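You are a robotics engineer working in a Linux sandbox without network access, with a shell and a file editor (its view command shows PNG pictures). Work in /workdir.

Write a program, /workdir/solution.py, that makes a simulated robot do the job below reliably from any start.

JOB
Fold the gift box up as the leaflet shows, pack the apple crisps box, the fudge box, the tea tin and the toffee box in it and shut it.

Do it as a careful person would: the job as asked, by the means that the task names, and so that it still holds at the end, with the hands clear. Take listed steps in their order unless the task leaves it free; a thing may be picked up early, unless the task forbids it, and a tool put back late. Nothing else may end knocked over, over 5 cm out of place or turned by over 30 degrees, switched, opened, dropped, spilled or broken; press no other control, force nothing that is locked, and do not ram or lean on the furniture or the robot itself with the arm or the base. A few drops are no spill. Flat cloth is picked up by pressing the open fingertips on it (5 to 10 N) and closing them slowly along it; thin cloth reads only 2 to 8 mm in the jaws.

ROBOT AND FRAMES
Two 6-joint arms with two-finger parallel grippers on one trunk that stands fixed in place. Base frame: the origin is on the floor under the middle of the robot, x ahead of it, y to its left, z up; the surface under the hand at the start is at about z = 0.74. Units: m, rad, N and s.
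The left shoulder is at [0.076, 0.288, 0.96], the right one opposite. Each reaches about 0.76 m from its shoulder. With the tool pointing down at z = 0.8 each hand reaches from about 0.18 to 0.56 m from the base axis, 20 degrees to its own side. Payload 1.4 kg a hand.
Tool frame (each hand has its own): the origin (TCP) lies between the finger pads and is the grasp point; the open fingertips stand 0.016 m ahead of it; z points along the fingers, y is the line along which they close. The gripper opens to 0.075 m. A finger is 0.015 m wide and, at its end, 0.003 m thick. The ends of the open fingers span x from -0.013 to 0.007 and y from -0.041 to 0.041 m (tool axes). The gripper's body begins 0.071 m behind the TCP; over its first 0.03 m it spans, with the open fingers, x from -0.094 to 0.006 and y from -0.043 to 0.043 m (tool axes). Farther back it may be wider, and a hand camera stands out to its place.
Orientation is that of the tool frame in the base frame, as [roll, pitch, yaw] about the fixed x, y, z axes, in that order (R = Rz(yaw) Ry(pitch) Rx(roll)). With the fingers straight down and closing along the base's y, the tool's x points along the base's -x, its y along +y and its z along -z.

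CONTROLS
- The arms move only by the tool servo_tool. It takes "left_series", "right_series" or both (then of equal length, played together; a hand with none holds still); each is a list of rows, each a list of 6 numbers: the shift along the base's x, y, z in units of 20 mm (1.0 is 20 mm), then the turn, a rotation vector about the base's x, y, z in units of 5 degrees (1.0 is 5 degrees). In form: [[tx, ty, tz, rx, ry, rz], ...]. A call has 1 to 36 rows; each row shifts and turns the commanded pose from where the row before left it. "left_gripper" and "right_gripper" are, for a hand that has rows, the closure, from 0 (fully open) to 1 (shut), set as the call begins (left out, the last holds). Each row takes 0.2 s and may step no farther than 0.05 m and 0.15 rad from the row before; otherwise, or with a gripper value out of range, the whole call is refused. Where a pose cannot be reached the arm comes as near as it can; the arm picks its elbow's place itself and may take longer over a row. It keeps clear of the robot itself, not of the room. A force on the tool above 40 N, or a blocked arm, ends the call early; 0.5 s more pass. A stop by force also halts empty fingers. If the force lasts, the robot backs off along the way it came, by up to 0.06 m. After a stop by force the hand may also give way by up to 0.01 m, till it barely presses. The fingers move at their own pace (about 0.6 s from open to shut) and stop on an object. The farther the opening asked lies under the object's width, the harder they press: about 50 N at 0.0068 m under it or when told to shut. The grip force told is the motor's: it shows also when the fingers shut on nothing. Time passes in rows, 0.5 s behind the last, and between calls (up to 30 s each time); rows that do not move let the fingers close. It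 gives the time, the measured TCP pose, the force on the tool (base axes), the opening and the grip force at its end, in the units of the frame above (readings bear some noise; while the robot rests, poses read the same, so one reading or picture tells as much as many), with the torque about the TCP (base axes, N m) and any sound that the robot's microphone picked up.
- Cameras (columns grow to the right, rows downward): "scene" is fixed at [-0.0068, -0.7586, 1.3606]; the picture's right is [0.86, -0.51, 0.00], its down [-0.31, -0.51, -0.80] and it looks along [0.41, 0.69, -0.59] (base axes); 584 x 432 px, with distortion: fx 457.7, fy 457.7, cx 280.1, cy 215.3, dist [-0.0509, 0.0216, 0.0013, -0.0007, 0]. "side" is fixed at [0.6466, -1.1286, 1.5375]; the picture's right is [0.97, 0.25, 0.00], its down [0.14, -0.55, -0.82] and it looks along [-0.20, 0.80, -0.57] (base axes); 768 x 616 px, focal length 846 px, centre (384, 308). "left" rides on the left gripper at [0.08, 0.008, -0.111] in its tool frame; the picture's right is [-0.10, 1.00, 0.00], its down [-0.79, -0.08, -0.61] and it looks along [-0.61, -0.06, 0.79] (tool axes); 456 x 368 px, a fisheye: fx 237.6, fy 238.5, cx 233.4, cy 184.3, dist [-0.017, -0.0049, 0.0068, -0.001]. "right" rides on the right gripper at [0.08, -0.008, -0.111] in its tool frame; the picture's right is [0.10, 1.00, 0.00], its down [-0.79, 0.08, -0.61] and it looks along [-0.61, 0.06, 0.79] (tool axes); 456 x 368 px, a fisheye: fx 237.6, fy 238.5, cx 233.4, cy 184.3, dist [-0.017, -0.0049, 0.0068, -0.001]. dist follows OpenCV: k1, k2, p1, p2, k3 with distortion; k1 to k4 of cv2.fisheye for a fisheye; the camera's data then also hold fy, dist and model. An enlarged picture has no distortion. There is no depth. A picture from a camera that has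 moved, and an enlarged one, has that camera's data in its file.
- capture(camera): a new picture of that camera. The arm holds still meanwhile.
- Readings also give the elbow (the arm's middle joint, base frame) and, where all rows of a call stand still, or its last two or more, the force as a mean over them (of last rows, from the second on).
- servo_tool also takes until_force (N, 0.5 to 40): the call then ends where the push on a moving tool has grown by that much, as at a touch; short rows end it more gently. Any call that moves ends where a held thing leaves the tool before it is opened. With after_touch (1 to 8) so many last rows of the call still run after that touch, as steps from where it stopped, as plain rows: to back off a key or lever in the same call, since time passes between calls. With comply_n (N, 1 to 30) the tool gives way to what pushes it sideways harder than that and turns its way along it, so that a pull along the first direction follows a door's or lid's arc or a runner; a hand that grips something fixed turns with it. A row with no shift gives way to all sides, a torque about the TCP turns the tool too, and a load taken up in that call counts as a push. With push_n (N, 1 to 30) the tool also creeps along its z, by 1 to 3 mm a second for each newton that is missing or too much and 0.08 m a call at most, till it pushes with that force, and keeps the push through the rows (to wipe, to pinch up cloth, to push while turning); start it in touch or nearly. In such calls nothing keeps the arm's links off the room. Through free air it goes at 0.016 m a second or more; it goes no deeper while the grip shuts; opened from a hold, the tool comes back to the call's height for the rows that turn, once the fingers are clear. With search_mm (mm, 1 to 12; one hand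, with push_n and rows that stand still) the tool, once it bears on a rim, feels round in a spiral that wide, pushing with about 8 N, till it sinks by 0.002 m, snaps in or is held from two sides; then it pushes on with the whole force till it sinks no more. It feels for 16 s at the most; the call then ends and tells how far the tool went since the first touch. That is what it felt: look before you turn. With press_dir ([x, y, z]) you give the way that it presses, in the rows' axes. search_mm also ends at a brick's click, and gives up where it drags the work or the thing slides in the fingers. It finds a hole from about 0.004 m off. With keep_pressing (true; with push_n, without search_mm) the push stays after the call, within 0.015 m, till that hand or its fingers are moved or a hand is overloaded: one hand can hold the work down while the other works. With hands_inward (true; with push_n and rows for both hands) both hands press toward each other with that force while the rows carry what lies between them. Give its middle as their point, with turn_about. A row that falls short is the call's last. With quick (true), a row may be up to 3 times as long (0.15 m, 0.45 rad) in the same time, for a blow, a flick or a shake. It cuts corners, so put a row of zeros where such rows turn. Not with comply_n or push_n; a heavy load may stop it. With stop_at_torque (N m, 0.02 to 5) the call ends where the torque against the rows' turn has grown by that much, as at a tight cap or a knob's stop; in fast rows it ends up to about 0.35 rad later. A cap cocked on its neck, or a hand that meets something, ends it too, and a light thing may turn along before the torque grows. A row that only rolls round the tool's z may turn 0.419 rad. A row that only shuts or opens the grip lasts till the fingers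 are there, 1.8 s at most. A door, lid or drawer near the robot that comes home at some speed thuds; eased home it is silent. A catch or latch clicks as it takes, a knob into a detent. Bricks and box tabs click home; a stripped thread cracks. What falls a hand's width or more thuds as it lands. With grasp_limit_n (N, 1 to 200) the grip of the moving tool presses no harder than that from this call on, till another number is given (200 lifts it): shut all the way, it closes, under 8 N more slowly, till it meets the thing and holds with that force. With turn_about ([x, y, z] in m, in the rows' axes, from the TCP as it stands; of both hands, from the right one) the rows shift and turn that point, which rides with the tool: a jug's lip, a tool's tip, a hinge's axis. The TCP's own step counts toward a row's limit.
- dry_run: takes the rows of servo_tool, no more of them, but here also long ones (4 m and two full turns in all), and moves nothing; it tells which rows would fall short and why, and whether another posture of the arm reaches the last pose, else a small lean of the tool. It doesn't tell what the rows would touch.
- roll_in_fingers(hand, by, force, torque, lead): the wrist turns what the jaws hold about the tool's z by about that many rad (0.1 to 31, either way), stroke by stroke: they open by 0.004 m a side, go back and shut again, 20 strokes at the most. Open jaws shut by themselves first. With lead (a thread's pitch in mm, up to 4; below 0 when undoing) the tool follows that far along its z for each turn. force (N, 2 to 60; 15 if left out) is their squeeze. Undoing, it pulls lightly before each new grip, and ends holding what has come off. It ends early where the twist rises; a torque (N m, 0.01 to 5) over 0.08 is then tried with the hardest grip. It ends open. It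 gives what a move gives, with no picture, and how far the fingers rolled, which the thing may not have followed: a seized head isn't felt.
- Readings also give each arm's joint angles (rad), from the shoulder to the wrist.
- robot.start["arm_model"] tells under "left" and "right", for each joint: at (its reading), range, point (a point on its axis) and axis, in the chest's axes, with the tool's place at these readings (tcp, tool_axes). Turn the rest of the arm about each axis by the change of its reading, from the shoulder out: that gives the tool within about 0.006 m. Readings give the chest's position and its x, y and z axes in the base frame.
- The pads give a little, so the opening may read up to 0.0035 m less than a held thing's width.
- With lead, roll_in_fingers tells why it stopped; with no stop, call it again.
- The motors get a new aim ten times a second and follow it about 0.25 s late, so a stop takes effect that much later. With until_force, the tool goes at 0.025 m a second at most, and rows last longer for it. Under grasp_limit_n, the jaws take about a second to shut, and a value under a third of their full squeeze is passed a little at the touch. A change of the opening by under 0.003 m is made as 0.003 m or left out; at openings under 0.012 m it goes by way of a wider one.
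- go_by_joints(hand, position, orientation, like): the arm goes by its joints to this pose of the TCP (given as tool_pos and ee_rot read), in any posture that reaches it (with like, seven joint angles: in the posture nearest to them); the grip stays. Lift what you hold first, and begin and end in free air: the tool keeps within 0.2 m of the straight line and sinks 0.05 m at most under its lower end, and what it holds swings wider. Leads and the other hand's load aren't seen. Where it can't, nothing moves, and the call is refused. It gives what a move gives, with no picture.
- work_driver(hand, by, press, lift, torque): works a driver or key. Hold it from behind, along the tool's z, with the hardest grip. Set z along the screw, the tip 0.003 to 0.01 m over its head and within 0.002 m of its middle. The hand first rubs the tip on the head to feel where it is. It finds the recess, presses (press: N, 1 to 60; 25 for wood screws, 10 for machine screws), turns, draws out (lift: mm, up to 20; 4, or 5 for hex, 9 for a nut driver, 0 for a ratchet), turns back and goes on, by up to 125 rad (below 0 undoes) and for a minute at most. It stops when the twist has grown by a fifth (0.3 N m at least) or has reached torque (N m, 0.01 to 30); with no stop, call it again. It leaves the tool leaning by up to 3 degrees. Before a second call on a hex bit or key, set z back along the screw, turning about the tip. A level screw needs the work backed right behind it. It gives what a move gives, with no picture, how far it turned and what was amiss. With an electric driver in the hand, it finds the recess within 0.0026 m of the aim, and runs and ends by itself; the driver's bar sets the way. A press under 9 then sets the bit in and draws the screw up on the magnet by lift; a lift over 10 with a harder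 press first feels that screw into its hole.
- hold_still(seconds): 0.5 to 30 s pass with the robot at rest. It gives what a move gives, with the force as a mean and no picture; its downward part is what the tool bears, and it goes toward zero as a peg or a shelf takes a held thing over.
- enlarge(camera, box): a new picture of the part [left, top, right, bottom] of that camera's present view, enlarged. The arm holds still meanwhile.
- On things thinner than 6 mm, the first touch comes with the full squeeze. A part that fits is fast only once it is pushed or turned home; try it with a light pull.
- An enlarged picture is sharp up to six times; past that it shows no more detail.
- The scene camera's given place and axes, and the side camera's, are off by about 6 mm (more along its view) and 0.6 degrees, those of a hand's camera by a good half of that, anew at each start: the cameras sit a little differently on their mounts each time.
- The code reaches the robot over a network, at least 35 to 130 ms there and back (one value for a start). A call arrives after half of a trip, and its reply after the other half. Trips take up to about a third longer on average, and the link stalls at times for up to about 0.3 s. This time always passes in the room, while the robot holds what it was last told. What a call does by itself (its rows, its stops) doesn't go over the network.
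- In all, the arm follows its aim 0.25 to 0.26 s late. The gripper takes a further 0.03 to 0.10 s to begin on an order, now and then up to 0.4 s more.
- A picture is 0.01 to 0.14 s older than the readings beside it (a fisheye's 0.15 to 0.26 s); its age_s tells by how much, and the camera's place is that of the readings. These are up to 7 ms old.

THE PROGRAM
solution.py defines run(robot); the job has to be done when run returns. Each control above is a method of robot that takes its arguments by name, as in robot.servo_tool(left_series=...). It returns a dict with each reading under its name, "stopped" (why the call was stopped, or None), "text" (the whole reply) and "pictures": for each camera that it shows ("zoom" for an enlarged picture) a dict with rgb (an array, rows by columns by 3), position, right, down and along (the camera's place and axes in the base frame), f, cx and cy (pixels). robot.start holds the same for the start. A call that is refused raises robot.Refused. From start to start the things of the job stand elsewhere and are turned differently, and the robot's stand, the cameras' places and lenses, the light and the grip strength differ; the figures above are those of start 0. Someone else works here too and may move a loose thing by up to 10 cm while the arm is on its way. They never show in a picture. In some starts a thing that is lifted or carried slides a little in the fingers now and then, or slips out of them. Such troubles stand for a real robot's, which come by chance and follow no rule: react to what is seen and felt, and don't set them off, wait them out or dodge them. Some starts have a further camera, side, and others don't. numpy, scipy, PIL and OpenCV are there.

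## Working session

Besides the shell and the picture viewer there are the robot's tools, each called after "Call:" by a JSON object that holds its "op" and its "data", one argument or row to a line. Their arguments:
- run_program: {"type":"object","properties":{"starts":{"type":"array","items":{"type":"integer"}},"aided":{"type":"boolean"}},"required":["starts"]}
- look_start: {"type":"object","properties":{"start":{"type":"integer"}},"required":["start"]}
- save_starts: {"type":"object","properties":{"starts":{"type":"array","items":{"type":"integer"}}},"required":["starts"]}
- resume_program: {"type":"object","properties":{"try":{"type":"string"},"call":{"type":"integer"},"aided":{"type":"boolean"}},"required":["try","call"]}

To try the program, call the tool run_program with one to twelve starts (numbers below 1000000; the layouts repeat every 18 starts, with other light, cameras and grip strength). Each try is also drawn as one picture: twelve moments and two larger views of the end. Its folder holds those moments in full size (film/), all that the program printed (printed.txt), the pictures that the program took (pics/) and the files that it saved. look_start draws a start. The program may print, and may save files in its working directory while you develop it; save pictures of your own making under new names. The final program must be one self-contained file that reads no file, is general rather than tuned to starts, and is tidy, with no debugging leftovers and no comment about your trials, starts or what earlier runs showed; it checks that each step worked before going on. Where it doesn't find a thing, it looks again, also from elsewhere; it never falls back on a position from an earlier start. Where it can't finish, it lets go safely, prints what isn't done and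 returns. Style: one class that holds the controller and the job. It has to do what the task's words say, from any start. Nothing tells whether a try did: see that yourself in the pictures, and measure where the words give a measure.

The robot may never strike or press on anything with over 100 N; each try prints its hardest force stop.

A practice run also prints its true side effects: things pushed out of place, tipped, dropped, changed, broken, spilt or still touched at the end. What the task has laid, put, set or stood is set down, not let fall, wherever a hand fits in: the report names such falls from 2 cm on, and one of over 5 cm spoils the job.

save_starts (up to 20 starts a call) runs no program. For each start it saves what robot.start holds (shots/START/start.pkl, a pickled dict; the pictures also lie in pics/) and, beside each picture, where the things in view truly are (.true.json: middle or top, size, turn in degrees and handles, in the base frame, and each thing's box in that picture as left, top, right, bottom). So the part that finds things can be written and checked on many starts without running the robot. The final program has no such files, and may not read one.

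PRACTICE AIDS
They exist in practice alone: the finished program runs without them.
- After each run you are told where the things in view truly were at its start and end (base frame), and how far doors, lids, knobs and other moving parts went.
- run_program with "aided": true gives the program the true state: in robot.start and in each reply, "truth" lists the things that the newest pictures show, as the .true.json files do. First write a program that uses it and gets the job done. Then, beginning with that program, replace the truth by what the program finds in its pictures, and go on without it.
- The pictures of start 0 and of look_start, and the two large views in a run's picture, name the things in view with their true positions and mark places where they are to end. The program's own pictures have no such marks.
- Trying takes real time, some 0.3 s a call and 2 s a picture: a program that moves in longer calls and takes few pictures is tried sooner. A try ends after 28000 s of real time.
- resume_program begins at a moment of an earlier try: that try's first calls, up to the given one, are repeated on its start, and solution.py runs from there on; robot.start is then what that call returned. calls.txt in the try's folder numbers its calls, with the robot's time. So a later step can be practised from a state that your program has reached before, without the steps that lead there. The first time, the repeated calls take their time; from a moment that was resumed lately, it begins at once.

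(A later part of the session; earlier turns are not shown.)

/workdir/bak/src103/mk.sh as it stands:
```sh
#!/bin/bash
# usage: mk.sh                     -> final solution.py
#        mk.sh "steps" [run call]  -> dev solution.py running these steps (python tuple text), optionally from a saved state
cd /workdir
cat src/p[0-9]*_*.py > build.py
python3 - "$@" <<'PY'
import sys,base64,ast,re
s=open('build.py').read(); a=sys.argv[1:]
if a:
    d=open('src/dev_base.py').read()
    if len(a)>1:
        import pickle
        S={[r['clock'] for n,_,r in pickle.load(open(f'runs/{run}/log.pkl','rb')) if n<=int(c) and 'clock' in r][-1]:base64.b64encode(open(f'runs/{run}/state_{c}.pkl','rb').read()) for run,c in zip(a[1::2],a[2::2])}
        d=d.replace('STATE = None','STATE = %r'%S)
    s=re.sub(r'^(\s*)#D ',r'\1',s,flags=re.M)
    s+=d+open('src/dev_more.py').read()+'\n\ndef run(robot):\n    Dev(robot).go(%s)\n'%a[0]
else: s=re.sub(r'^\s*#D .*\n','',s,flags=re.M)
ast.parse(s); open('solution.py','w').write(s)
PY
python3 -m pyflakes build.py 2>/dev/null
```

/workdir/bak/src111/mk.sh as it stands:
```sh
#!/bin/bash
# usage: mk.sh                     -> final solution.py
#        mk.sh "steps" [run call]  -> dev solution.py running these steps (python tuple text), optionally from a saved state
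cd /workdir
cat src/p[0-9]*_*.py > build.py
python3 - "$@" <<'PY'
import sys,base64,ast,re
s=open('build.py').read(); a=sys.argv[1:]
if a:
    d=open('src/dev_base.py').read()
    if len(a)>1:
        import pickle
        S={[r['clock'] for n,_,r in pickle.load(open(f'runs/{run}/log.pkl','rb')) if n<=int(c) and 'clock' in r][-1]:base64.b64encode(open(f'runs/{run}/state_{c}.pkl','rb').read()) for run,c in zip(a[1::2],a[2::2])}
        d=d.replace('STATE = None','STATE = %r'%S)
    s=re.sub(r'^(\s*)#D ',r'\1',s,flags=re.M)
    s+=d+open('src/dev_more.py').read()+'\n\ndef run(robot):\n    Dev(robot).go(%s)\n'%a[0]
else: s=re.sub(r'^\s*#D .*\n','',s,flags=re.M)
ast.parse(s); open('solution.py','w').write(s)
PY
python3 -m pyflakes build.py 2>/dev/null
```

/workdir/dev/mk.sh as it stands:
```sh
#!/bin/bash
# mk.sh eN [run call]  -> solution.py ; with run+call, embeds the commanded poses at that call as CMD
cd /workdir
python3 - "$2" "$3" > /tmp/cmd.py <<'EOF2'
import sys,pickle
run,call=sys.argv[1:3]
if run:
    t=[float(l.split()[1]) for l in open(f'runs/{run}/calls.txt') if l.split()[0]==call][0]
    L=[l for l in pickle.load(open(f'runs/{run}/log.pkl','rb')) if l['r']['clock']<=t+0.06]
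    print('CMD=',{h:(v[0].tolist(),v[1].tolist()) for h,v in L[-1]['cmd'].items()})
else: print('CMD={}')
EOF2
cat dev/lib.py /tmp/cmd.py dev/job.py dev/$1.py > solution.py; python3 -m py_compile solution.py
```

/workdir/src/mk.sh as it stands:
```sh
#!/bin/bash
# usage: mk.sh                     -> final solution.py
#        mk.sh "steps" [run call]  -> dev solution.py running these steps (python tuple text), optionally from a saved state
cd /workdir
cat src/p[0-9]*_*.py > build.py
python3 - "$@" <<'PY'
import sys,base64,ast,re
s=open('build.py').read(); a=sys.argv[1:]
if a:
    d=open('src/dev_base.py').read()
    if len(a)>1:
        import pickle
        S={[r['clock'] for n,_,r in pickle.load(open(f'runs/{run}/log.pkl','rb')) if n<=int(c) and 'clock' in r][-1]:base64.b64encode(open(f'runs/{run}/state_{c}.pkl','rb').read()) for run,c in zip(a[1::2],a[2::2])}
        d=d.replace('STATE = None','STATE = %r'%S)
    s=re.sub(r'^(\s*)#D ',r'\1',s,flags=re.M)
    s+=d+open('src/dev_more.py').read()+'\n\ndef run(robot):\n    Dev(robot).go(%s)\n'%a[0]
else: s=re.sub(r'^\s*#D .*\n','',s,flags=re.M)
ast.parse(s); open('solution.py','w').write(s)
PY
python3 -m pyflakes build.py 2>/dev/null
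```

Call:
{"op": "run_program", "data": {
  "starts": [53],
  "aided": true
}}

```text
start 53: the program ran to its end; ended at 352 s after 228 calls; force stops 0; side effects: none; picture: runs/112_start53/film.png
truly, at the start (base frame, m): gift box middle [0.305, 0.053, 0.741], turned -94.0 degrees; apple crisps box middle [0.312, 0.455, 0.755], turned -164.0 degrees; gift box inside top [0.309, 0.053, 0.743], turned -94.0 degrees; fudge box middle [0.475, 0.261, 0.753], turned -81.0 degrees; tea tin middle [0.389, -0.176, 0.756], turned 65.0 degrees; toffee box middle [0.351, -0.291, 0.752], turned 168.0 degrees; gift box left wall top middle [0.317, 0.223, 0.741], turned to 0.0 degrees (shut 90.0, open 0.0); gift box right outer wall middle [0.295, -0.081, 0.741], turned to 0.0 degrees (shut 90.0, open 0.0); gift box left inner wall middle [0.319, 0.257, 0.741], turned to 0.0 degrees (shut 90.0, open 0.0); gift box left outer wall middle [0.314, 0.188, 0.741], turned to 0.0 degrees (shut 90.0, open 0.0); gift box right wall top middle [0.292, -0.116, 0.741], turned to 0.0 degrees (shut 90.0, open 0.0); gift box right front ear middle [0.204, -0.067, 0.741], turned to -0.0 degrees (shut 90.0, open 0.0); gift box right inner wall middle [0.29, -0.15, 0.741], turned to 0.0 degrees (shut 90.0, open 0.0); gift box left back ear middle [0.405, 0.174, 0.741], turned to 0.0 degrees (shut 90.0, open 0.0); gift box left front ear middle [0.222, 0.187, 0.741], turned to -0.0 degrees (shut 90.0, open 0.0); gift box right back ear middle [0.387, -0.081, 0.741], turned to 0.0 degrees (shut 90.0, open 0.0)
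truly, at the end (base frame, m): gift box middle [0.305, 0.053, 0.741], turned -94.0 degrees; apple crisps box middle [0.297, 0.444, 0.755], turned 122.0 degrees; gift box inside top [0.309, 0.053, 0.743], turned -94.0 degrees; fudge box middle [0.475, 0.261, 0.753], turned -81.0 degrees; tea tin middle [0.397, -0.445, 0.756], turned -130.0 degrees; toffee box middle [0.295, -0.44, 0.752], turned -126.0 degrees; gift box left inner wall middle [0.319, 0.257, 0.741], turned to 0.0 degrees (shut 90.0, open 0.0); gift box left wall top middle [0.317, 0.223, 0.741], turned to 0.0 degrees (shut 90.0, open 0.0); gift box left outer wall middle [0.314, 0.188, 0.741], turned to 0.0 degrees (shut 90.0, open 0.0); gift box left front ear middle [0.222, 0.187, 0.741], turned to -0.0 degrees (shut 90.0, open 0.0); gift box left back ear middle [0.405, 0.174, 0.741], turned to 0.0 degrees (shut 90.0, open 0.0); gift box right inner wall middle [0.29, -0.15, 0.741], turned to 0.0 degrees (shut 90.0, open 0.0); gift box right wall top middle [0.292, -0.116, 0.741], turned to 0.0 degrees (shut 90.0, open 0.0); gift box left lid wing middle [0.498, 0.155, 0.741], turned to 0.0 degrees (shut 90.0, open 0.0); gift box right outer wall middle [0.295, -0.081, 0.741], turned to 0.0 degrees (shut 90.0, open 0.0); gift box right back ear middle [0.387, -0.081, 0.741], turned to 0.0 degrees (shut 90.0, open 0.0)
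truly, parts that move: gift box left wall top turns from 90 (shut) to 0 (open) degrees: 0 at the start, 0 to 0 on the way, 0 at the end; gift box right outer wall turns from 90 (shut) to 0 (open) degrees: 0 at the start, 0 to 0 on the way, 0 at the end; gift box left inner wall turns from 90 (shut) to 0 (open) degrees: 0 at the start, 0 to 0 on the way, 0 at the end; gift box left outer wall turns from 90 (shut) to 0 (open) degrees: 0 at the start, 0 to 0 on the way, 0 at the end; gift box right wall top turns from 90 (shut) to 0 (open) degrees: 0 at the start, 0 to 0 on the way, 0 at the end; gift box right front ear turns from 90 (shut) to 0 (open) degrees: -0 at the start, -0 to -0 on the way, -0 at the end; gift box right inner wall turns from 90 (shut) to 0 (open) degrees: 0 at the start, 0 to 0 on the way, 0 at the end; gift box left back ear turns from 90 (shut) to 0 (open) degrees: 0 at the start, 0 to 0 on the way, 0 at the end
```

```bash
cd /workdir && grep -v '^$' runs/112_start53/printed.txt | grep -v adjust | cut -c1-170; ls runs/112_start53/peek*
```

```text
    realign left [ 1. -0.  0.] True
    realign right [-1. -1.  2.] True
 1.7 0.9 1.7 1.  1.5 1.1 0.7]
  [80] sight apple crisps box misfit 0.022 [316. 451.  12.] true [0.312, 0.455, 0.755] -164.0 0 gaps 75.1 75.1
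  [80] sight fudge box misfit 0.014 [479. 260.  99.] true [0.475, 0.261, 0.753] -81.0 0 gaps 75.1 75.1
  [80] sight tea tin misfit 0.028 [ 395. -176.   65.] true [0.389, -0.176, 0.756] 65.0 0 gaps 75.1 75.1
  [80] sight toffee box misfit 0.020 [ 357. -290.  169.] true [0.351, -0.291, 0.752] 168.0 0 gaps 75.1 75.1
  [81] surveyed:  | err 0 0 -0.0 tilt 0 gaps 75.1 75.1
== survey  call 81  t=117
  [84] sight toffee box misfit 0.016 [ 356. -292.  168.] true [0.351, -0.291, 0.752] 168.0 0 gaps 75.1 75.1
  [87] sight toffee box misfit 0.013 [ 357. -293.  169.] true [0.351, -0.291, 0.752] 168.0 0 gaps 75.1 75.1
  [94] sight toffee box misfit 0.019 [ 356. -292.  -11.] true [0.351, -0.291, 0.752] 168.0 0 gaps 75.1 39.8
  put toffee box [ 222. -380.   10.] 0.001
  [102] sight toffee box misfit 0.016 [ 220. -379.   10.] true [0.218, -0.376, 0.752] -171.0 0 gaps 75.1 74.9
  [105] sight toffee box misfit 0.009 [ 220. -380.    9.] true [0.218, -0.376, 0.752] -171.0 0 gaps 75.1 74.9
  drag toffee box [ 220. -380.    9.]
  [109] dragged:  | err 0 0 -0.0 tilt 0 gaps 75.1 0.0
  [112] sight toffee box misfit 0.010 [ 318. -381.   10.] true [0.313, -0.378, 0.752] -171.0 0 gaps 75.1 74.5
  [115] sight toffee box misfit 0.011 [ 318. -381.    9.] true [0.313, -0.378, 0.752] -171.0 0 gaps 75.1 74.5
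  [121] sight toffee box misfit 0.015 [ 318. -379.   10.] true [0.313, -0.377, 0.752] -171.0 0 gaps 75.1 39.8
  [128] sight toffee box misfit 0.013 [ 300. -444.   54.] true [0.295, -0.44, 0.752] -126.0 0 gaps 75.1 74.9
  [132] sight apple crisps box misfit 0.019 [316. 458.  16.] true [0.312, 0.455, 0.755] -164.0 0 gaps 75.1 74.9
  [135] sight apple crisps box misfit 0.016 [316. 458.  16.] true [0.312, 0.455, 0.755] -164.0 0 gaps 75.1 74.9
  [142] sight apple crisps box misfit 0.029 [316. 458.  17.] true [0.313, 0.455, 0.755] -165.0 0 gaps 43.0 74.9
  put apple crisps box [228. 450.  10.] 0.031
  [150] sight apple crisps box misfit 0.026 [226. 450.   8.] true [0.225, 0.449, 0.755] -171.0 0 gaps 75.1 74.9
  [153] sight apple crisps box misfit 0.017 [226. 451.   8.] true [0.225, 0.449, 0.755] -171.0 0 gaps 75.1 74.9
  drag apple crisps box [226. 451.   8.]
  [157] dragged:  | err 0 0 -0.0 tilt 0 gaps 0.0 74.9
  [160] sight apple crisps box misfit 0.017 [323. 451.   9.] true [0.319, 0.448, 0.755] -171.0 0 gaps 74.9 74.9
  [163] sight apple crisps box misfit 0.018 [323. 451.   9.] true [0.319, 0.448, 0.755] -171.0 0 gaps 74.9 74.9
  [170] sight apple crisps box misfit 0.033 [322. 452.  12.] true [0.319, 0.449, 0.755] -171.0 0 gaps 42.7 74.9
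  [177] sight apple crisps box misfit 0.020 [301. 447. 122.] true [0.297, 0.444, 0.755] 122.0 0 gaps 74.5 74.9
  [181] sight tea tin misfit 0.027 [ 394. -178.   65.] true [0.389, -0.176, 0.756] 65.0 0 gaps 74.5 74.9
  [184] sight tea tin misfit 0.028 [ 394. -178.   65.] true [0.389, -0.176, 0.756] 65.0 0 gaps 74.5 74.9
  [191] sight tea tin misfit 0.030 [ 394. -177.   66.] true [0.389, -0.176, 0.756] 65.0 0 gaps 74.5 43.9
  put tea tin [ 228. -250.  340.] 0.002
  [199] sight tea tin misfit 0.027 [ 227. -250.  161.] true [0.225, -0.247, 0.756] -21.0 0 gaps 74.5 74.9
  [202] sight tea tin misfit 0.027 [ 227. -249.  161.] true [0.225, -0.247, 0.756] -21.0 0 gaps 74.5 74.9
  drag tea tin [ 227. -249.  161.]
  [206] dragged:  | err 0 0 -0.0 tilt 0 gaps 74.5 0.0
  [209] sight tea tin misfit 0.031 [ 312. -303.  159.] true [0.307, -0.3, 0.756] -21.0 0 gaps 74.5 74.9
  [212] sight tea tin misfit 0.037 [ 312. -303.  159.] true [0.307, -0.3, 0.756] -21.0 0 gaps 74.5 74.9
  [219] sight tea tin misfit 0.118 [ 308. -300.  164.] true [0.307, -0.3, 0.756] -21.0 0 gaps 74.5 43.9
  [226] sight tea tin misfit 0.039 [ 402. -448.   50.] true [0.397, -0.445, 0.756] -130.0 0 gaps 74.5 74.9
== near_test  call 228  t=352
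runs/112_start53/peek_081.jpg
runs/112_start53/peek_109.jpg
runs/112_start53/peek_157.jpg
runs/112_start53/peek_206.jpg
```

View /workdir/runs/112_start53/film.png

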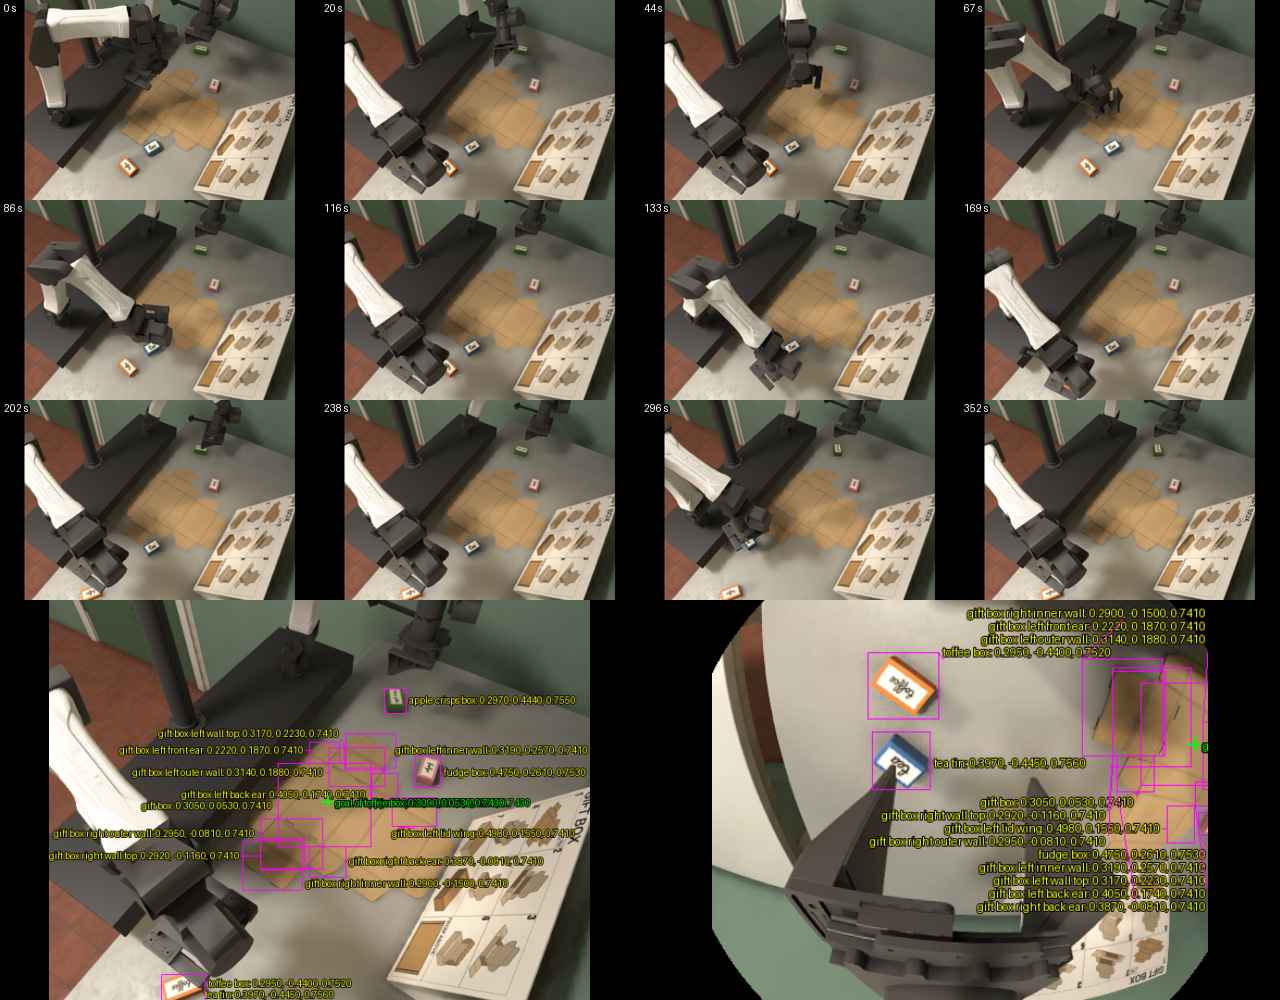

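```bash
cd /workdir && bash src/mk.sh && diff bak/solution_111.py solution.py; awk 'length>120' solution.py | wc -l; cp solution.py bak/solution_113.py; cp -r src bak/src113
```

```text
0
```

Call:
{"op": "run_program", "data": {
  "starts": [54,55,56,57,58,59,60,61,62,63,64,65]
}}

```text
start 54: the program ran to its end; ended at 530 s after 265 calls; force stops 0; side effects: none; picture: runs/113_start54/film.png
truly, at the start (base frame, m): gift box middle [0.342, -0.112, 0.741], turned -74.0 degrees; apple crisps box middle [0.467, 0.264, 0.755], turned 56.0 degrees; gift box inside top [0.346, -0.111, 0.743], turned -74.0 degrees; fudge box middle [0.469, 0.147, 0.753], turned 85.0 degrees; tea tin middle [0.338, -0.477, 0.756], turned -158.0 degrees; toffee box middle [0.572, -0.274, 0.752], turned 176.0 degrees; gift box right outer wall middle [0.378, -0.242, 0.741], turned to 0.0 degrees (shut 90.0, open 0.0); gift box left wall top middle [0.296, 0.052, 0.741], turned to 0.0 degrees (shut 90.0, open 0.0); gift box right wall top middle [0.387, -0.275, 0.741], turned to 0.0 degrees (shut 90.0, open 0.0); gift box left inner wall middle [0.287, 0.085, 0.741], turned to 0.0 degrees (shut 90.0, open 0.0); gift box left outer wall middle [0.306, 0.018, 0.741], turned to 0.0 degrees (shut 90.0, open 0.0); gift box right inner wall middle [0.396, -0.308, 0.741], turned to 0.0 degrees (shut 90.0, open 0.0); gift box left back ear middle [0.396, 0.036, 0.741], turned to 0.0 degrees (shut 90.0, open 0.0); gift box right front ear middle [0.287, -0.259, 0.741], turned to -0.0 degrees (shut 90.0, open 0.0); gift box right back ear middle [0.464, -0.21, 0.741], turned to 0.0 degrees (shut 90.0, open 0.0); gift box left front ear middle [0.219, -0.014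, 0.741], turned to -0.0 degrees (shut 90.0, open 0.0)
truly, at the end (base frame, m): gift box middle [0.435, -0.022, 0.742], turned -98.0 degrees; apple crisps box middle [0.295, 0.438, 0.755], turned -54.0 degrees; gift box inside top [0.439, -0.023, 0.743], turned -98.0 degrees; fudge box middle [0.395, 0.437, 0.753], turned -56.0 degrees; tea tin middle [0.338, -0.477, 0.756], turned -158.0 degrees; toffee box middle [0.443, -0.445, 0.752], turned 56.0 degrees; gift box left front ear middle [0.372, 0.108, 0.772], turned to -41.0 degrees (shut 90.0, open 0.0); gift box front wall middle [0.374, -0.014, 0.773], turned to 89.9 degrees (shut 90.0, open 0.0); gift box left back ear middle [0.512, 0.068, 0.782], turned to 89.8 degrees (shut 90.0, open 0.0); gift box left outer wall middle [0.452, 0.112, 0.742], turned to 0.0 degrees (shut 90.0, open 0.0); gift box left wall top middle [0.457, 0.146, 0.742], turned to -0.0 degrees (shut 90.0, open 0.0); gift box left inner wall middle [0.462, 0.18, 0.742], turned to -0.0 degrees (shut 90.0, open 0.0); gift box back wall middle [0.519, -0.033, 0.763], turned to 43.3 degrees (shut 90.0, open 0.0); gift box left lid wing middle [0.6, 0.072, 0.826], turned to 0.0 degrees (shut 90.0, open 0.0); gift box lid middle [0.585, -0.042, 0.826], turned to -0.2 degrees (shut 90.0, open 0.0); gift box right front ear middle [0.34, -0.131, 0.772], turned to -41.0 degrees (shut 90.0, open 0.0)
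truly, parts that move: gift box right outer wall turns from 90 (shut) to 0 (open) degrees: 0 at the start, 0 to 3.2 on the way, 0 at the end; gift box left wall top turns from 90 (shut) to 0 (open) degrees: 0 at the start, 0 to 0 on the way, -0 at the end; gift box right wall top turns from 90 (shut) to 0 (open) degrees: 0 at the start, 0 to 0.2 on the way, 0.2 at the end; gift box left inner wall turns from 90 (shut) to 0 (open) degrees: 0 at the start, 0 to 0 on the way, -0 at the end; gift box left outer wall turns from 90 (shut) to 0 (open) degrees: 0 at the start, 0 to 1 on the way, 0 at the end; gift box right inner wall turns from 90 (shut) to 0 (open) degrees: 0 at the start, 0 to 0.1 on the way, 0.1 at the end; gift box left back ear turns from 90 (shut) to 0 (open) degrees: 0 at the start, 0 to 172 on the way, 89.8 at the end; gift box right front ear turns from 90 (shut) to 0 (open) degrees: -0 at the start, -78.9 to 0.7 on the way, -41 at the end
Stopped: the left hand met something on its way. Not done: fold the front ears, crease the side walls, roll and latch the side walls, pack the items, shut the lid.

start 55: the program ran to its end; ended at 1037 s after 588 calls; force stops 0; side effects: none; picture: runs/113_start55/film.png
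truly, at the start (base frame, m): gift box middle [0.353, 0.136, 0.741], turned -106.0 degrees; apple crisps box middle [0.522, 0.425, 0.755], turned -43.0 degrees; gift box inside top [0.357, 0.135, 0.743], turned -106.0 degrees; fudge box middle [0.54, 0.287, 0.753], turned 6.0 degrees; tea tin middle [0.472, -0.351, 0.756], turned 117.0 degrees; toffee box middle [0.602, -0.275, 0.752], turned -156.0 degrees; gift box left front ear middle [0.301, 0.284, 0.741], turned to -0.0 degrees (shut 90.0, open 0.0); gift box left inner wall middle [0.411, 0.332, 0.741], turned to 0.0 degrees (shut 90.0, open 0.0); gift box left wall top middle [0.401, 0.299, 0.741], turned to 0.0 degrees (shut 90.0, open 0.0); gift box left outer wall middle [0.391, 0.265, 0.741], turned to 0.0 degrees (shut 90.0, open 0.0); gift box front wall middle [0.264, 0.162, 0.741], turned to 0.0 degrees (shut 90.0, open 0.0); gift box right inner wall middle [0.296, -0.06, 0.741], turned to 0.0 degrees (shut 90.0, open 0.0); gift box left back ear middle [0.477, 0.232, 0.741], turned to 0.0 degrees (shut 90.0, open 0.0)
truly, at the end (base frame, m): gift box middle [0.429, 0.007, 0.741], turned -89.0 degrees; apple crisps box middle [0.465, 0.053, 0.758], turned -89.0 degrees; gift box inside top [0.433, 0.007, 0.743], turned -89.0 degrees; fudge box middle [0.468, -0.026, 0.756], turned -89.0 degrees; tea tin middle [0.414, -0.034, 0.759], turned -90.0 degrees; toffee box middle [0.413, 0.042, 0.755], turned 90.0 degrees; gift box left wall top middle [0.427, 0.107, 0.804], turned to 93.6 degrees (shut 90.0, open 0.0); gift box right wall top middle [0.43, -0.094, 0.804], turned to 91.0 degrees (shut 90.0, open 0.0); gift box right front ear middle [0.396, -0.094, 0.772], turned to 89.5 degrees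 (shut 90.0, open 0.0); gift box left front ear middle [0.393, 0.106, 0.772], turned to 89.5 degrees (shut 90.0, open 0.0); gift box left outer wall middle [0.427, 0.11, 0.773], turned to 89.6 degrees (shut 90.0, open 0.0); gift box right outer wall middle [0.43, -0.097, 0.773], turned to 89.6 degrees (shut 90.0, open 0.0); gift box left inner wall middle [0.428, 0.103, 0.773], turned to 85.7 degrees (shut 90.0, open 0.0); gift box left lid wing middle [0.428, 0.099, 0.779], turned to 89.0 degrees (shut 90.0, open 0.0); gift box right inner wall middle [0.43, -0.09, 0.773], turned to 88.4 degrees (shut 90.0, open 0.0); gift box right lid wing middle [0.431, -0.086, 0.779], turned to 89.0 degrees (shut 90.0, open 0.0)
truly, parts that move: gift box left front ear turns from 90 (shut) to 0 (open) degrees: -0 at the start, -78.9 to 172 on the way, 89.5 at the end; gift box left inner wall turns from 90 (shut) to 0 (open) degrees: 0 at the start, -1.2 to 113.3 on the way, 85.7 at the end; gift box left wall top turns from 90 (shut) to 0 (open) degrees: 0 at the start, 0 to 97.9 on the way, 93.6 at the end; gift box left outer wall turns from 90 (shut) to 0 (open) degrees: 0 at the start, 0 to 90.4 on the way, 89.6 at the end; gift box front wall turns from 90 (shut) to 0 (open) degrees: 0 at the start, 0 to 161.5 on the way, 89.2 at the end; gift box right inner wall turns from 90 (shut) to 0 (open) degrees: 0 at the start, -1.2 to 110 on the way, 88.4 at the end; gift box left back ear turns from 90 (shut) to 0 (open) degrees: 0 at the start, 0 to 172 on the way, 89.6 at the end; gift box back wall turns from 90 (shut) to 0 (open) degrees: -0 at the start, -0.1 to 92.2 on the way, 91.2 at the end
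The box is folded, packed and shut.

start 56: the program ran to its end; ended at 1143 s after 635 calls; force stops 0; side effects: none; picture: runs/113_start56/film.png
truly, at the start (base frame, m): gift box middle [0.318, -0.043, 0.741], turned -59.0 degrees; apple crisps box middle [0.395, 0.31, 0.755], turned 5.0 degrees; gift box inside top [0.322, -0.041, 0.743], turned -59.0 degrees; fudge box middle [0.599, 0.378, 0.753], turned 95.0 degrees; tea tin middle [0.624, -0.303, 0.756], turned -35.0 degrees; toffee box middle [0.53, -0.193, 0.752], turned 110.0 degrees; gift box left back ear middle [0.332, 0.113, 0.741], turned to 0.0 degrees (shut 90.0, open 0.0); gift box left wall top middle [0.231, 0.103, 0.741], turned to 0.0 degrees (shut 90.0, open 0.0); gift box left outer wall middle [0.249, 0.073, 0.741], turned to 0.0 degrees (shut 90.0, open 0.0); gift box left inner wall middle [0.214, 0.132, 0.741], turned to 0.0 degrees (shut 90.0, open 0.0); gift box left lid wing middle [0.418, 0.151, 0.741], turned to 0.0 degrees (shut 90.0, open 0.0); gift box back wall middle [0.398, 0.005, 0.741], turned to -0.0 degrees (shut 90.0, open 0.0); gift box left front ear middle [0.174, 0.019, 0.741], turned to -0.0 degrees (shut 90.0, open 0.0); gift box lid middle [0.477, 0.051, 0.741], turned to -0.0 degrees (shut 90.0, open 0.0); gift box right front ear middle [0.305, -0.2, 0.741], turned to -0.0 degrees (shut 90.0, open 0.0); gift box front wall middle [0.239, -0.091, 0.741], turned to 0.0 degrees (shut 90.0, open 0.0)
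truly, at the end (base frame, m): gift box middle [0.448, -0.005, 0.741], turned -91.0 degrees; apple crisps box middle [0.483, 0.041, 0.758], turned -89.0 degrees; gift box inside top [0.452, -0.005, 0.743], turned -91.0 degrees; fudge box middle [0.485, -0.037, 0.756], turned 90.0 degrees; tea tin middle [0.43, -0.047, 0.759], turned 89.0 degrees; toffee box middle [0.43, 0.027, 0.755], turned 89.0 degrees; gift box right wall top middle [0.447, -0.105, 0.805], turned to 89.7 degrees (shut 90.0, open 0.0); gift box right front ear middle [0.412, -0.105, 0.772], turned to 89.5 degrees (shut 90.0, open 0.0); gift box left wall top middle [0.449, 0.095, 0.804], turned to 93.4 degrees (shut 90.0, open 0.0); gift box left front ear middle [0.415, 0.096, 0.772], turned to 89.5 degrees (shut 90.0, open 0.0); gift box right outer wall middle [0.447, -0.108, 0.773], turned to 89.6 degrees (shut 90.0, open 0.0); gift box left outer wall middle [0.449, 0.099, 0.773], turned to 89.6 degrees (shut 90.0, open 0.0); gift box right inner wall middle [0.447, -0.101, 0.774], turned to 89.6 degrees (shut 90.0, open 0.0); gift box right lid wing middle [0.447, -0.097, 0.779], turned to 89.0 degrees (shut 90.0, open 0.0); gift box left inner wall middle [0.449, 0.092, 0.773], turned to 85.9 degrees (shut 90.0, open 0.0); gift box left lid wing middle [0.449, 0.088, 0.779], turned to 89.0 degrees (shut 90.0, open 0.0)
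truly, parts that move: gift box left back ear turns from 90 (shut) to 0 (open) degrees: 0 at the start, 0 to 172 on the way, 89.6 at the end; gift box left wall top turns from 90 (shut) to 0 (open) degrees: 0 at the start, 0 to 99.1 on the way, 93.4 at the end; gift box left outer wall turns from 90 (shut) to 0 (open) degrees: 0 at the start, 0 to 90.4 on the way, 89.6 at the end; gift box left inner wall turns from 90 (shut) to 0 (open) degrees: 0 at the start, -1.6 to 110.5 on the way, 85.9 at the end; gift box left lid wing turns from 90 (shut) to 0 (open) degrees: 0 at the start, -4.8 to 94.7 on the way, 89 at the end; gift box back wall turns from 90 (shut) to 0 (open) degrees: -0 at the start, -0 to 92.2 on the way, 91.2 at the end; gift box left front ear turns from 90 (shut) to 0 (open) degrees: -0 at the start, -78.7 to 172 on the way, 89.5 at the end; gift box lid turns from 90 (shut) to 0 (open) degrees: -0 at the start, -4.9 to 91 on the way, 91 at the end
The box is folded, packed and shut.

start 57: the program ran to its end; ended at 1125 s after 616 calls; force stops 0; side effects: none; picture: runs/113_start57/film.png
truly, at the start (base frame, m): gift box middle [0.404, -0.202, 0.741], turned -60.0 degrees; apple crisps box middle [0.638, 0.273, 0.755], turned -42.0 degrees; gift box inside top [0.408, -0.2, 0.743], turned -60.0 degrees; fudge box middle [0.512, 0.107, 0.753], turned 18.0 degrees; tea tin middle [0.645, -0.379, 0.756], turned 169.0 degrees; toffee box middle [0.626, -0.567, 0.752], turned 85.0 degrees; gift box left inner wall middle [0.301, -0.026, 0.741], turned to 0.0 degrees (shut 90.0, open 0.0); gift box left wall top middle [0.318, -0.056, 0.741], turned to 0.0 degrees (shut 90.0, open 0.0); gift box left outer wall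 middle [0.336, -0.086, 0.741], turned to 0.0 degrees (shut 90.0, open 0.0); gift box left back ear middle [0.419, -0.046, 0.741], turned to 0.0 degrees (shut 90.0, open 0.0); gift box left front ear middle [0.261, -0.138, 0.741], turned to -0.0 degrees (shut 90.0, open 0.0); gift box left lid wing middle [0.506, -0.009, 0.741], turned to 0.0 degrees (shut 90.0, open 0.0); gift box back wall middle [0.485, -0.155, 0.741], turned to -0.0 degrees (shut 90.0, open 0.0); gift box front wall middle [0.324, -0.249, 0.741], turned to 0.0 degrees (shut 90.0, open 0.0); gift box right front ear middle [0.389, -0.358, 0.741], turned to -0.0 degrees (shut 90.0, open 0.0); gift box lid middle [0.563, -0.109, 0.741], turned to -0.0 degrees (shut 90.0, open 0.0)
truly, at the end (base frame, m): gift box middle [0.413, -0.011, 0.741], turned -90.0 degrees; apple crisps box middle [0.444, 0.034, 0.758], turned 90.0 degrees; gift box inside top [0.417, -0.011, 0.743], turned -90.0 degrees; fudge box middle [0.339, 0.433, 0.753], turned -54.0 degrees; tea tin middle [0.35, -0.468, 0.756], turned 56.0 degrees; toffee box middle [0.564, -0.486, 0.752], turned 85.0 degrees; gift box right lid wing middle [0.478, -0.127, 0.865], turned to -1.4 degrees (shut 90.0, open 0.0); gift box right wall top middle [0.413, -0.112, 0.805], turned to 84.5 degrees (shut 90.0, open 0.0); gift box right outer wall middle [0.413, -0.115, 0.773], turned to 89.6 degrees (shut 90.0, open 0.0); gift box right front ear middle [0.379, -0.112, 0.772], turned to 89.5 degrees (shut 90.0, open 0.0); gift box right inner wall middle [0.413, -0.108, 0.774], turned to 94.8 degrees (shut 90.0, open 0.0); gift box right back ear middle [0.448, -0.112, 0.772], turned to 89.5 degrees (shut 90.0, open 0.0); gift box tuck flap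 middle [0.479, -0.011, 0.952], turned to -0.0 degrees (shut 90.0, open 0.0); gift box lid middle [0.477, -0.011, 0.864], turned to -0.6 degrees (shut 90.0, open 0.0); gift box front wall middle [0.352, -0.011, 0.773], turned to 90.2 degrees (shut 90.0, open 0.0); gift box back wall middle [0.475, -0.011, 0.773], turned to 89.1 degrees (shut 90.0, open 0.0)
truly, parts that move: gift box left inner wall turns from 90 (shut) to 0 (open) degrees: 0 at the start, -1.3 to 110.4 on the way, 98.5 at the end; gift box left wall top turns from 90 (shut) to 0 (open) degrees: 0 at the start, 0 to 92.3 on the way, 80.8 at the end; gift box left outer wall turns from 90 (shut) to 0 (open) degrees: 0 at the start, 0 to 90.3 on the way, 89.6 at the end; gift box left back ear turns from 90 (shut) to 0 (open) degrees: 0 at the start, 0 to 172 on the way, 89.5 at the end; gift box left front ear turns from 90 (shut) to 0 (open) degrees: -0 at the start, -78.6 to 172 on the way, 89.6 at the end; gift box left lid wing turns from 90 (shut) to 0 (open) degrees: 0 at the start, -4.7 to 0 on the way, -1.4 at the end; gift box back wall turns from 90 (shut) to 0 (open) degrees: -0 at the start, -0 to 92.2 on the way, 89.1 at the end; gift box front wall turns from 90 (shut) to 0 (open) degrees: 0 at the start, 0 to 161.3 on the way, 90.2 at the end
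Stopped: the fudge box could not be picked up. Not done: pack the items, shut the lid.

start 58: the program ran to its end; ended at 1169 s after 665 calls; force stops 0; side effects: none; picture: runs/113_start58/film.png
truly, at the start (base frame, m): gift box middle [0.426, -0.054, 0.741], turned -56.0 degrees; apple crisps box middle [0.384, 0.227, 0.755], turned -172.0 degrees; gift box inside top [0.429, -0.051, 0.743], turned -56.0 degrees; fudge box middle [0.627, 0.295, 0.753], turned 179.0 degrees; tea tin middle [0.51, -0.407, 0.756], turned 159.0 degrees; toffee box middle [0.73, -0.201, 0.752], turned 44.0 degrees; gift box left inner wall middle [0.31, 0.115, 0.741], turned to 0.0 degrees (shut 90.0, open 0.0); gift box left wall top middle [0.33, 0.086, 0.741], turned to 0.0 degrees (shut 90.0, open 0.0); gift box left back ear middle [0.429, 0.103, 0.741], turned to 0.0 degrees (shut 90.0, open 0.0); gift box left outer wall middle [0.35, 0.058, 0.741], turned to 0.0 degrees (shut 90.0, open 0.0); gift box front wall middle [0.349, -0.106, 0.741], turned to 0.0 degrees (shut 90.0, open 0.0); gift box left lid wing middle [0.513, 0.146, 0.741], turned to 0.0 degrees (shut 90.0, open 0.0); gift box right front ear middle [0.422, -0.211, 0.741], turned to -0.0 degrees (shut 90.0, open 0.0); gift box left front ear middle [0.278, 0.0, 0.741], turned to -0.0 degrees (shut 90.0, open 0.0); gift box back wall middle [0.503, -0.001, 0.741], turned to -0.0 degrees (shut 90.0, open 0.0); gift box right outer wall middle [0.502, -0.165, 0.741], turned to 0.0 degrees (shut 90.0, open 0.0)
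truly, at the end (base frame, m): gift box middle [0.447, 0.002, 0.741], turned -90.0 degrees; apple crisps box middle [0.484, 0.046, 0.758], turned 90.0 degrees; gift box inside top [0.451, 0.002, 0.743], turned -90.0 degrees; fudge box middle [0.484, -0.028, 0.756], turned -89.0 degrees; tea tin middle [0.43, -0.042, 0.759], turned -87.0 degrees; toffee box middle [0.43, 0.036, 0.755], turned 88.0 degrees; gift box right wall top middle [0.447, -0.098, 0.805], turned to 89.7 degrees (shut 90.0, open 0.0); gift box left wall top middle [0.446, 0.102, 0.804], turned to 92.1 degrees (shut 90.0, open 0.0); gift box right front ear middle [0.412, -0.098, 0.772], turned to 89.5 degrees (shut 90.0, open 0.0); gift box left front ear middle [0.412, 0.102, 0.772], turned to 89.5 degrees (shut 90.0, open 0.0); gift box right outer wall middle [0.447, -0.101, 0.773], turned to 89.6 degrees (shut 90.0, open 0.0); gift box left outer wall middle [0.446, 0.106, 0.773], turned to 89.6 degrees (shut 90.0, open 0.0); gift box right inner wall middle [0.447, -0.094, 0.774], turned to 89.6 degrees (shut 90.0, open 0.0); gift box right lid wing middle [0.447, -0.09, 0.779], turned to 89.0 degrees (shut 90.0, open 0.0); gift box left inner wall middle [0.446, 0.099, 0.773], turned to 87.2 degrees (shut 90.0, open 0.0); gift box left lid wing middle [0.447, 0.095, 0.779], turned to 89.0 degrees (shut 90.0, open 0.0)
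truly, parts that move: gift box left inner wall turns from 90 (shut) to 0 (open) degrees: 0 at the start, -0.9 to 110.4 on the way, 87.2 at the end; gift box left wall top turns from 90 (shut) to 0 (open) degrees: 0 at the start, 0 to 93.7 on the way, 92.1 at the end; gift box left back ear turns from 90 (shut) to 0 (open) degrees: 0 at the start, 0 to 172 on the way, 89.6 at the end; gift box left outer wall turns from 90 (shut) to 0 (open) degrees: 0 at the start, 0 to 90.4 on the way, 89.6 at the end; gift box front wall turns from 90 (shut) to 0 (open) degrees: 0 at the start, 0 to 161.2 on the way, 89.2 at the end; gift box left lid wing turns from 90 (shut) to 0 (open) degrees: 0 at the start, -5.1 to 93.1 on the way, 89 at the end; gift box right front ear turns from 90 (shut) to 0 (open) degrees: -0 at the start, -78.1 to 172 on the way, 89.5 at the end; gift box left front ear turns from 90 (shut) to 0 (open) degrees: -0 at the start, -78.1 to 172 on the way, 89.5 at the end
The box is folded, packed and shut.

start 59: the program ran to its end; ended at 1059 s after 591 calls; force stops 0; side effects: none; picture: runs/113_start59/film.png
truly, at the start (base frame, m): gift box middle [0.304, -0.066, 0.741], turned -119.0 degrees; apple crisps box middle [0.404, 0.214, 0.755], turned -54.0 degrees; gift box inside top [0.307, -0.068, 0.743], turned -119.0 degrees; fudge box middle [0.554, 0.044, 0.753], turned 81.0 degrees; tea tin middle [0.42, -0.559, 0.756], turned -13.0 degrees; toffee box middle [0.413, -0.341, 0.752], turned -100.0 degrees; gift box left front ear middle [0.286, 0.09, 0.741], turned to -0.0 degrees (shut 90.0, open 0.0); gift box left outer wall middle [0.37, 0.052, 0.741], turned to 0.0 degrees (shut 90.0, open 0.0); gift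 box front wall middle [0.223, -0.021, 0.741], turned to 0.0 degrees (shut 90.0, open 0.0); gift box left wall top middle [0.387, 0.082, 0.741], turned to 0.0 degrees (shut 90.0, open 0.0); gift box left inner wall middle [0.404, 0.112, 0.741], turned to 0.0 degrees (shut 90.0, open 0.0); gift box left back ear middle [0.446, 0.0, 0.741], turned to 0.0 degrees (shut 90.0, open 0.0); gift box right back ear middle [0.321, -0.222, 0.741], turned to 0.0 degrees (shut 90.0, open 0.0); gift box right lid wing middle [0.409, -0.258, 0.741], turned to 0.0 degrees (shut 90.0, open 0.0); gift box back wall middle [0.385, -0.112, 0.741], turned to -0.0 degrees (shut 90.0, open 0.0); gift box right wall top middle [0.22, -0.214, 0.741], turned to 0.0 degrees (shut 90.0, open 0.0)
truly, at the end (base frame, m): gift box middle [0.445, -0.001, 0.741], turned -90.0 degrees; apple crisps box middle [0.481, 0.043, 0.758], turned -90.0 degrees; gift box inside top [0.449, -0.001, 0.743], turned -90.0 degrees; fudge box middle [0.482, -0.041, 0.756], turned -91.0 degrees; tea tin middle [0.427, -0.045, 0.759], turned 88.0 degrees; toffee box middle [0.427, 0.031, 0.755], turned -91.0 degrees; gift box left wall top middle [0.445, 0.099, 0.804], turned to 93.1 degrees (shut 90.0, open 0.0); gift box right wall top middle [0.446, -0.101, 0.804], turned to 90.6 degrees (shut 90.0, open 0.0); gift box left outer wall middle [0.445, 0.102, 0.773], turned to 89.6 degrees (shut 90.0, open 0.0); gift box right outer wall middle [0.446, -0.105, 0.773], turned to 89.6 degrees (shut 90.0, open 0.0); gift box left inner wall middle [0.445, 0.095, 0.773], turned to 86.2 degrees (shut 90.0, open 0.0); gift box left lid wing middle [0.445, 0.091, 0.779], turned to 89.0 degrees (shut 90.0, open 0.0);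 gift box right inner wall middle [0.446, -0.098, 0.773], turned to 88.7 degrees (shut 90.0, open 0.0); gift box right lid wing middle [0.446, -0.094, 0.779], turned to 89.0 degrees (shut 90.0, open 0.0); gift box left back ear middle [0.478, 0.099, 0.771], turned to 89.6 degrees (shut 90.0, open 0.0); gift box right back ear middle [0.479, -0.101, 0.771], turned to 89.6 degrees (shut 90.0, open 0.0)
truly, parts that move: gift box left front ear turns from 90 (shut) to 0 (open) degrees: -0 at the start, -78.9 to 172 on the way, 89.5 at the end; gift box left outer wall turns from 90 (shut) to 0 (open) degrees: 0 at the start, 0 to 90.4 on the way, 89.6 at the end; gift box front wall turns from 90 (shut) to 0 (open) degrees: 0 at the start, 0 to 161.5 on the way, 89.2 at the end; gift box left wall top turns from 90 (shut) to 0 (open) degrees: 0 at the start, 0 to 107.9 on the way, 93.1 at the end; gift box left inner wall turns from 90 (shut) to 0 (open) degrees: 0 at the start, -1.6 to 112.9 on the way, 86.2 at the end; gift box left back ear turns from 90 (shut) to 0 (open) degrees: 0 at the start, 0 to 172 on the way, 89.6 at the end; gift box right back ear turns from 90 (shut) to 0 (open) degrees: 0 at the start, 0 to 172 on the way, 89.6 at the end; gift box right lid wing turns from 90 (shut) to 0 (open) degrees: 0 at the start, -1.5 to 93.4 on the way, 89 at the end
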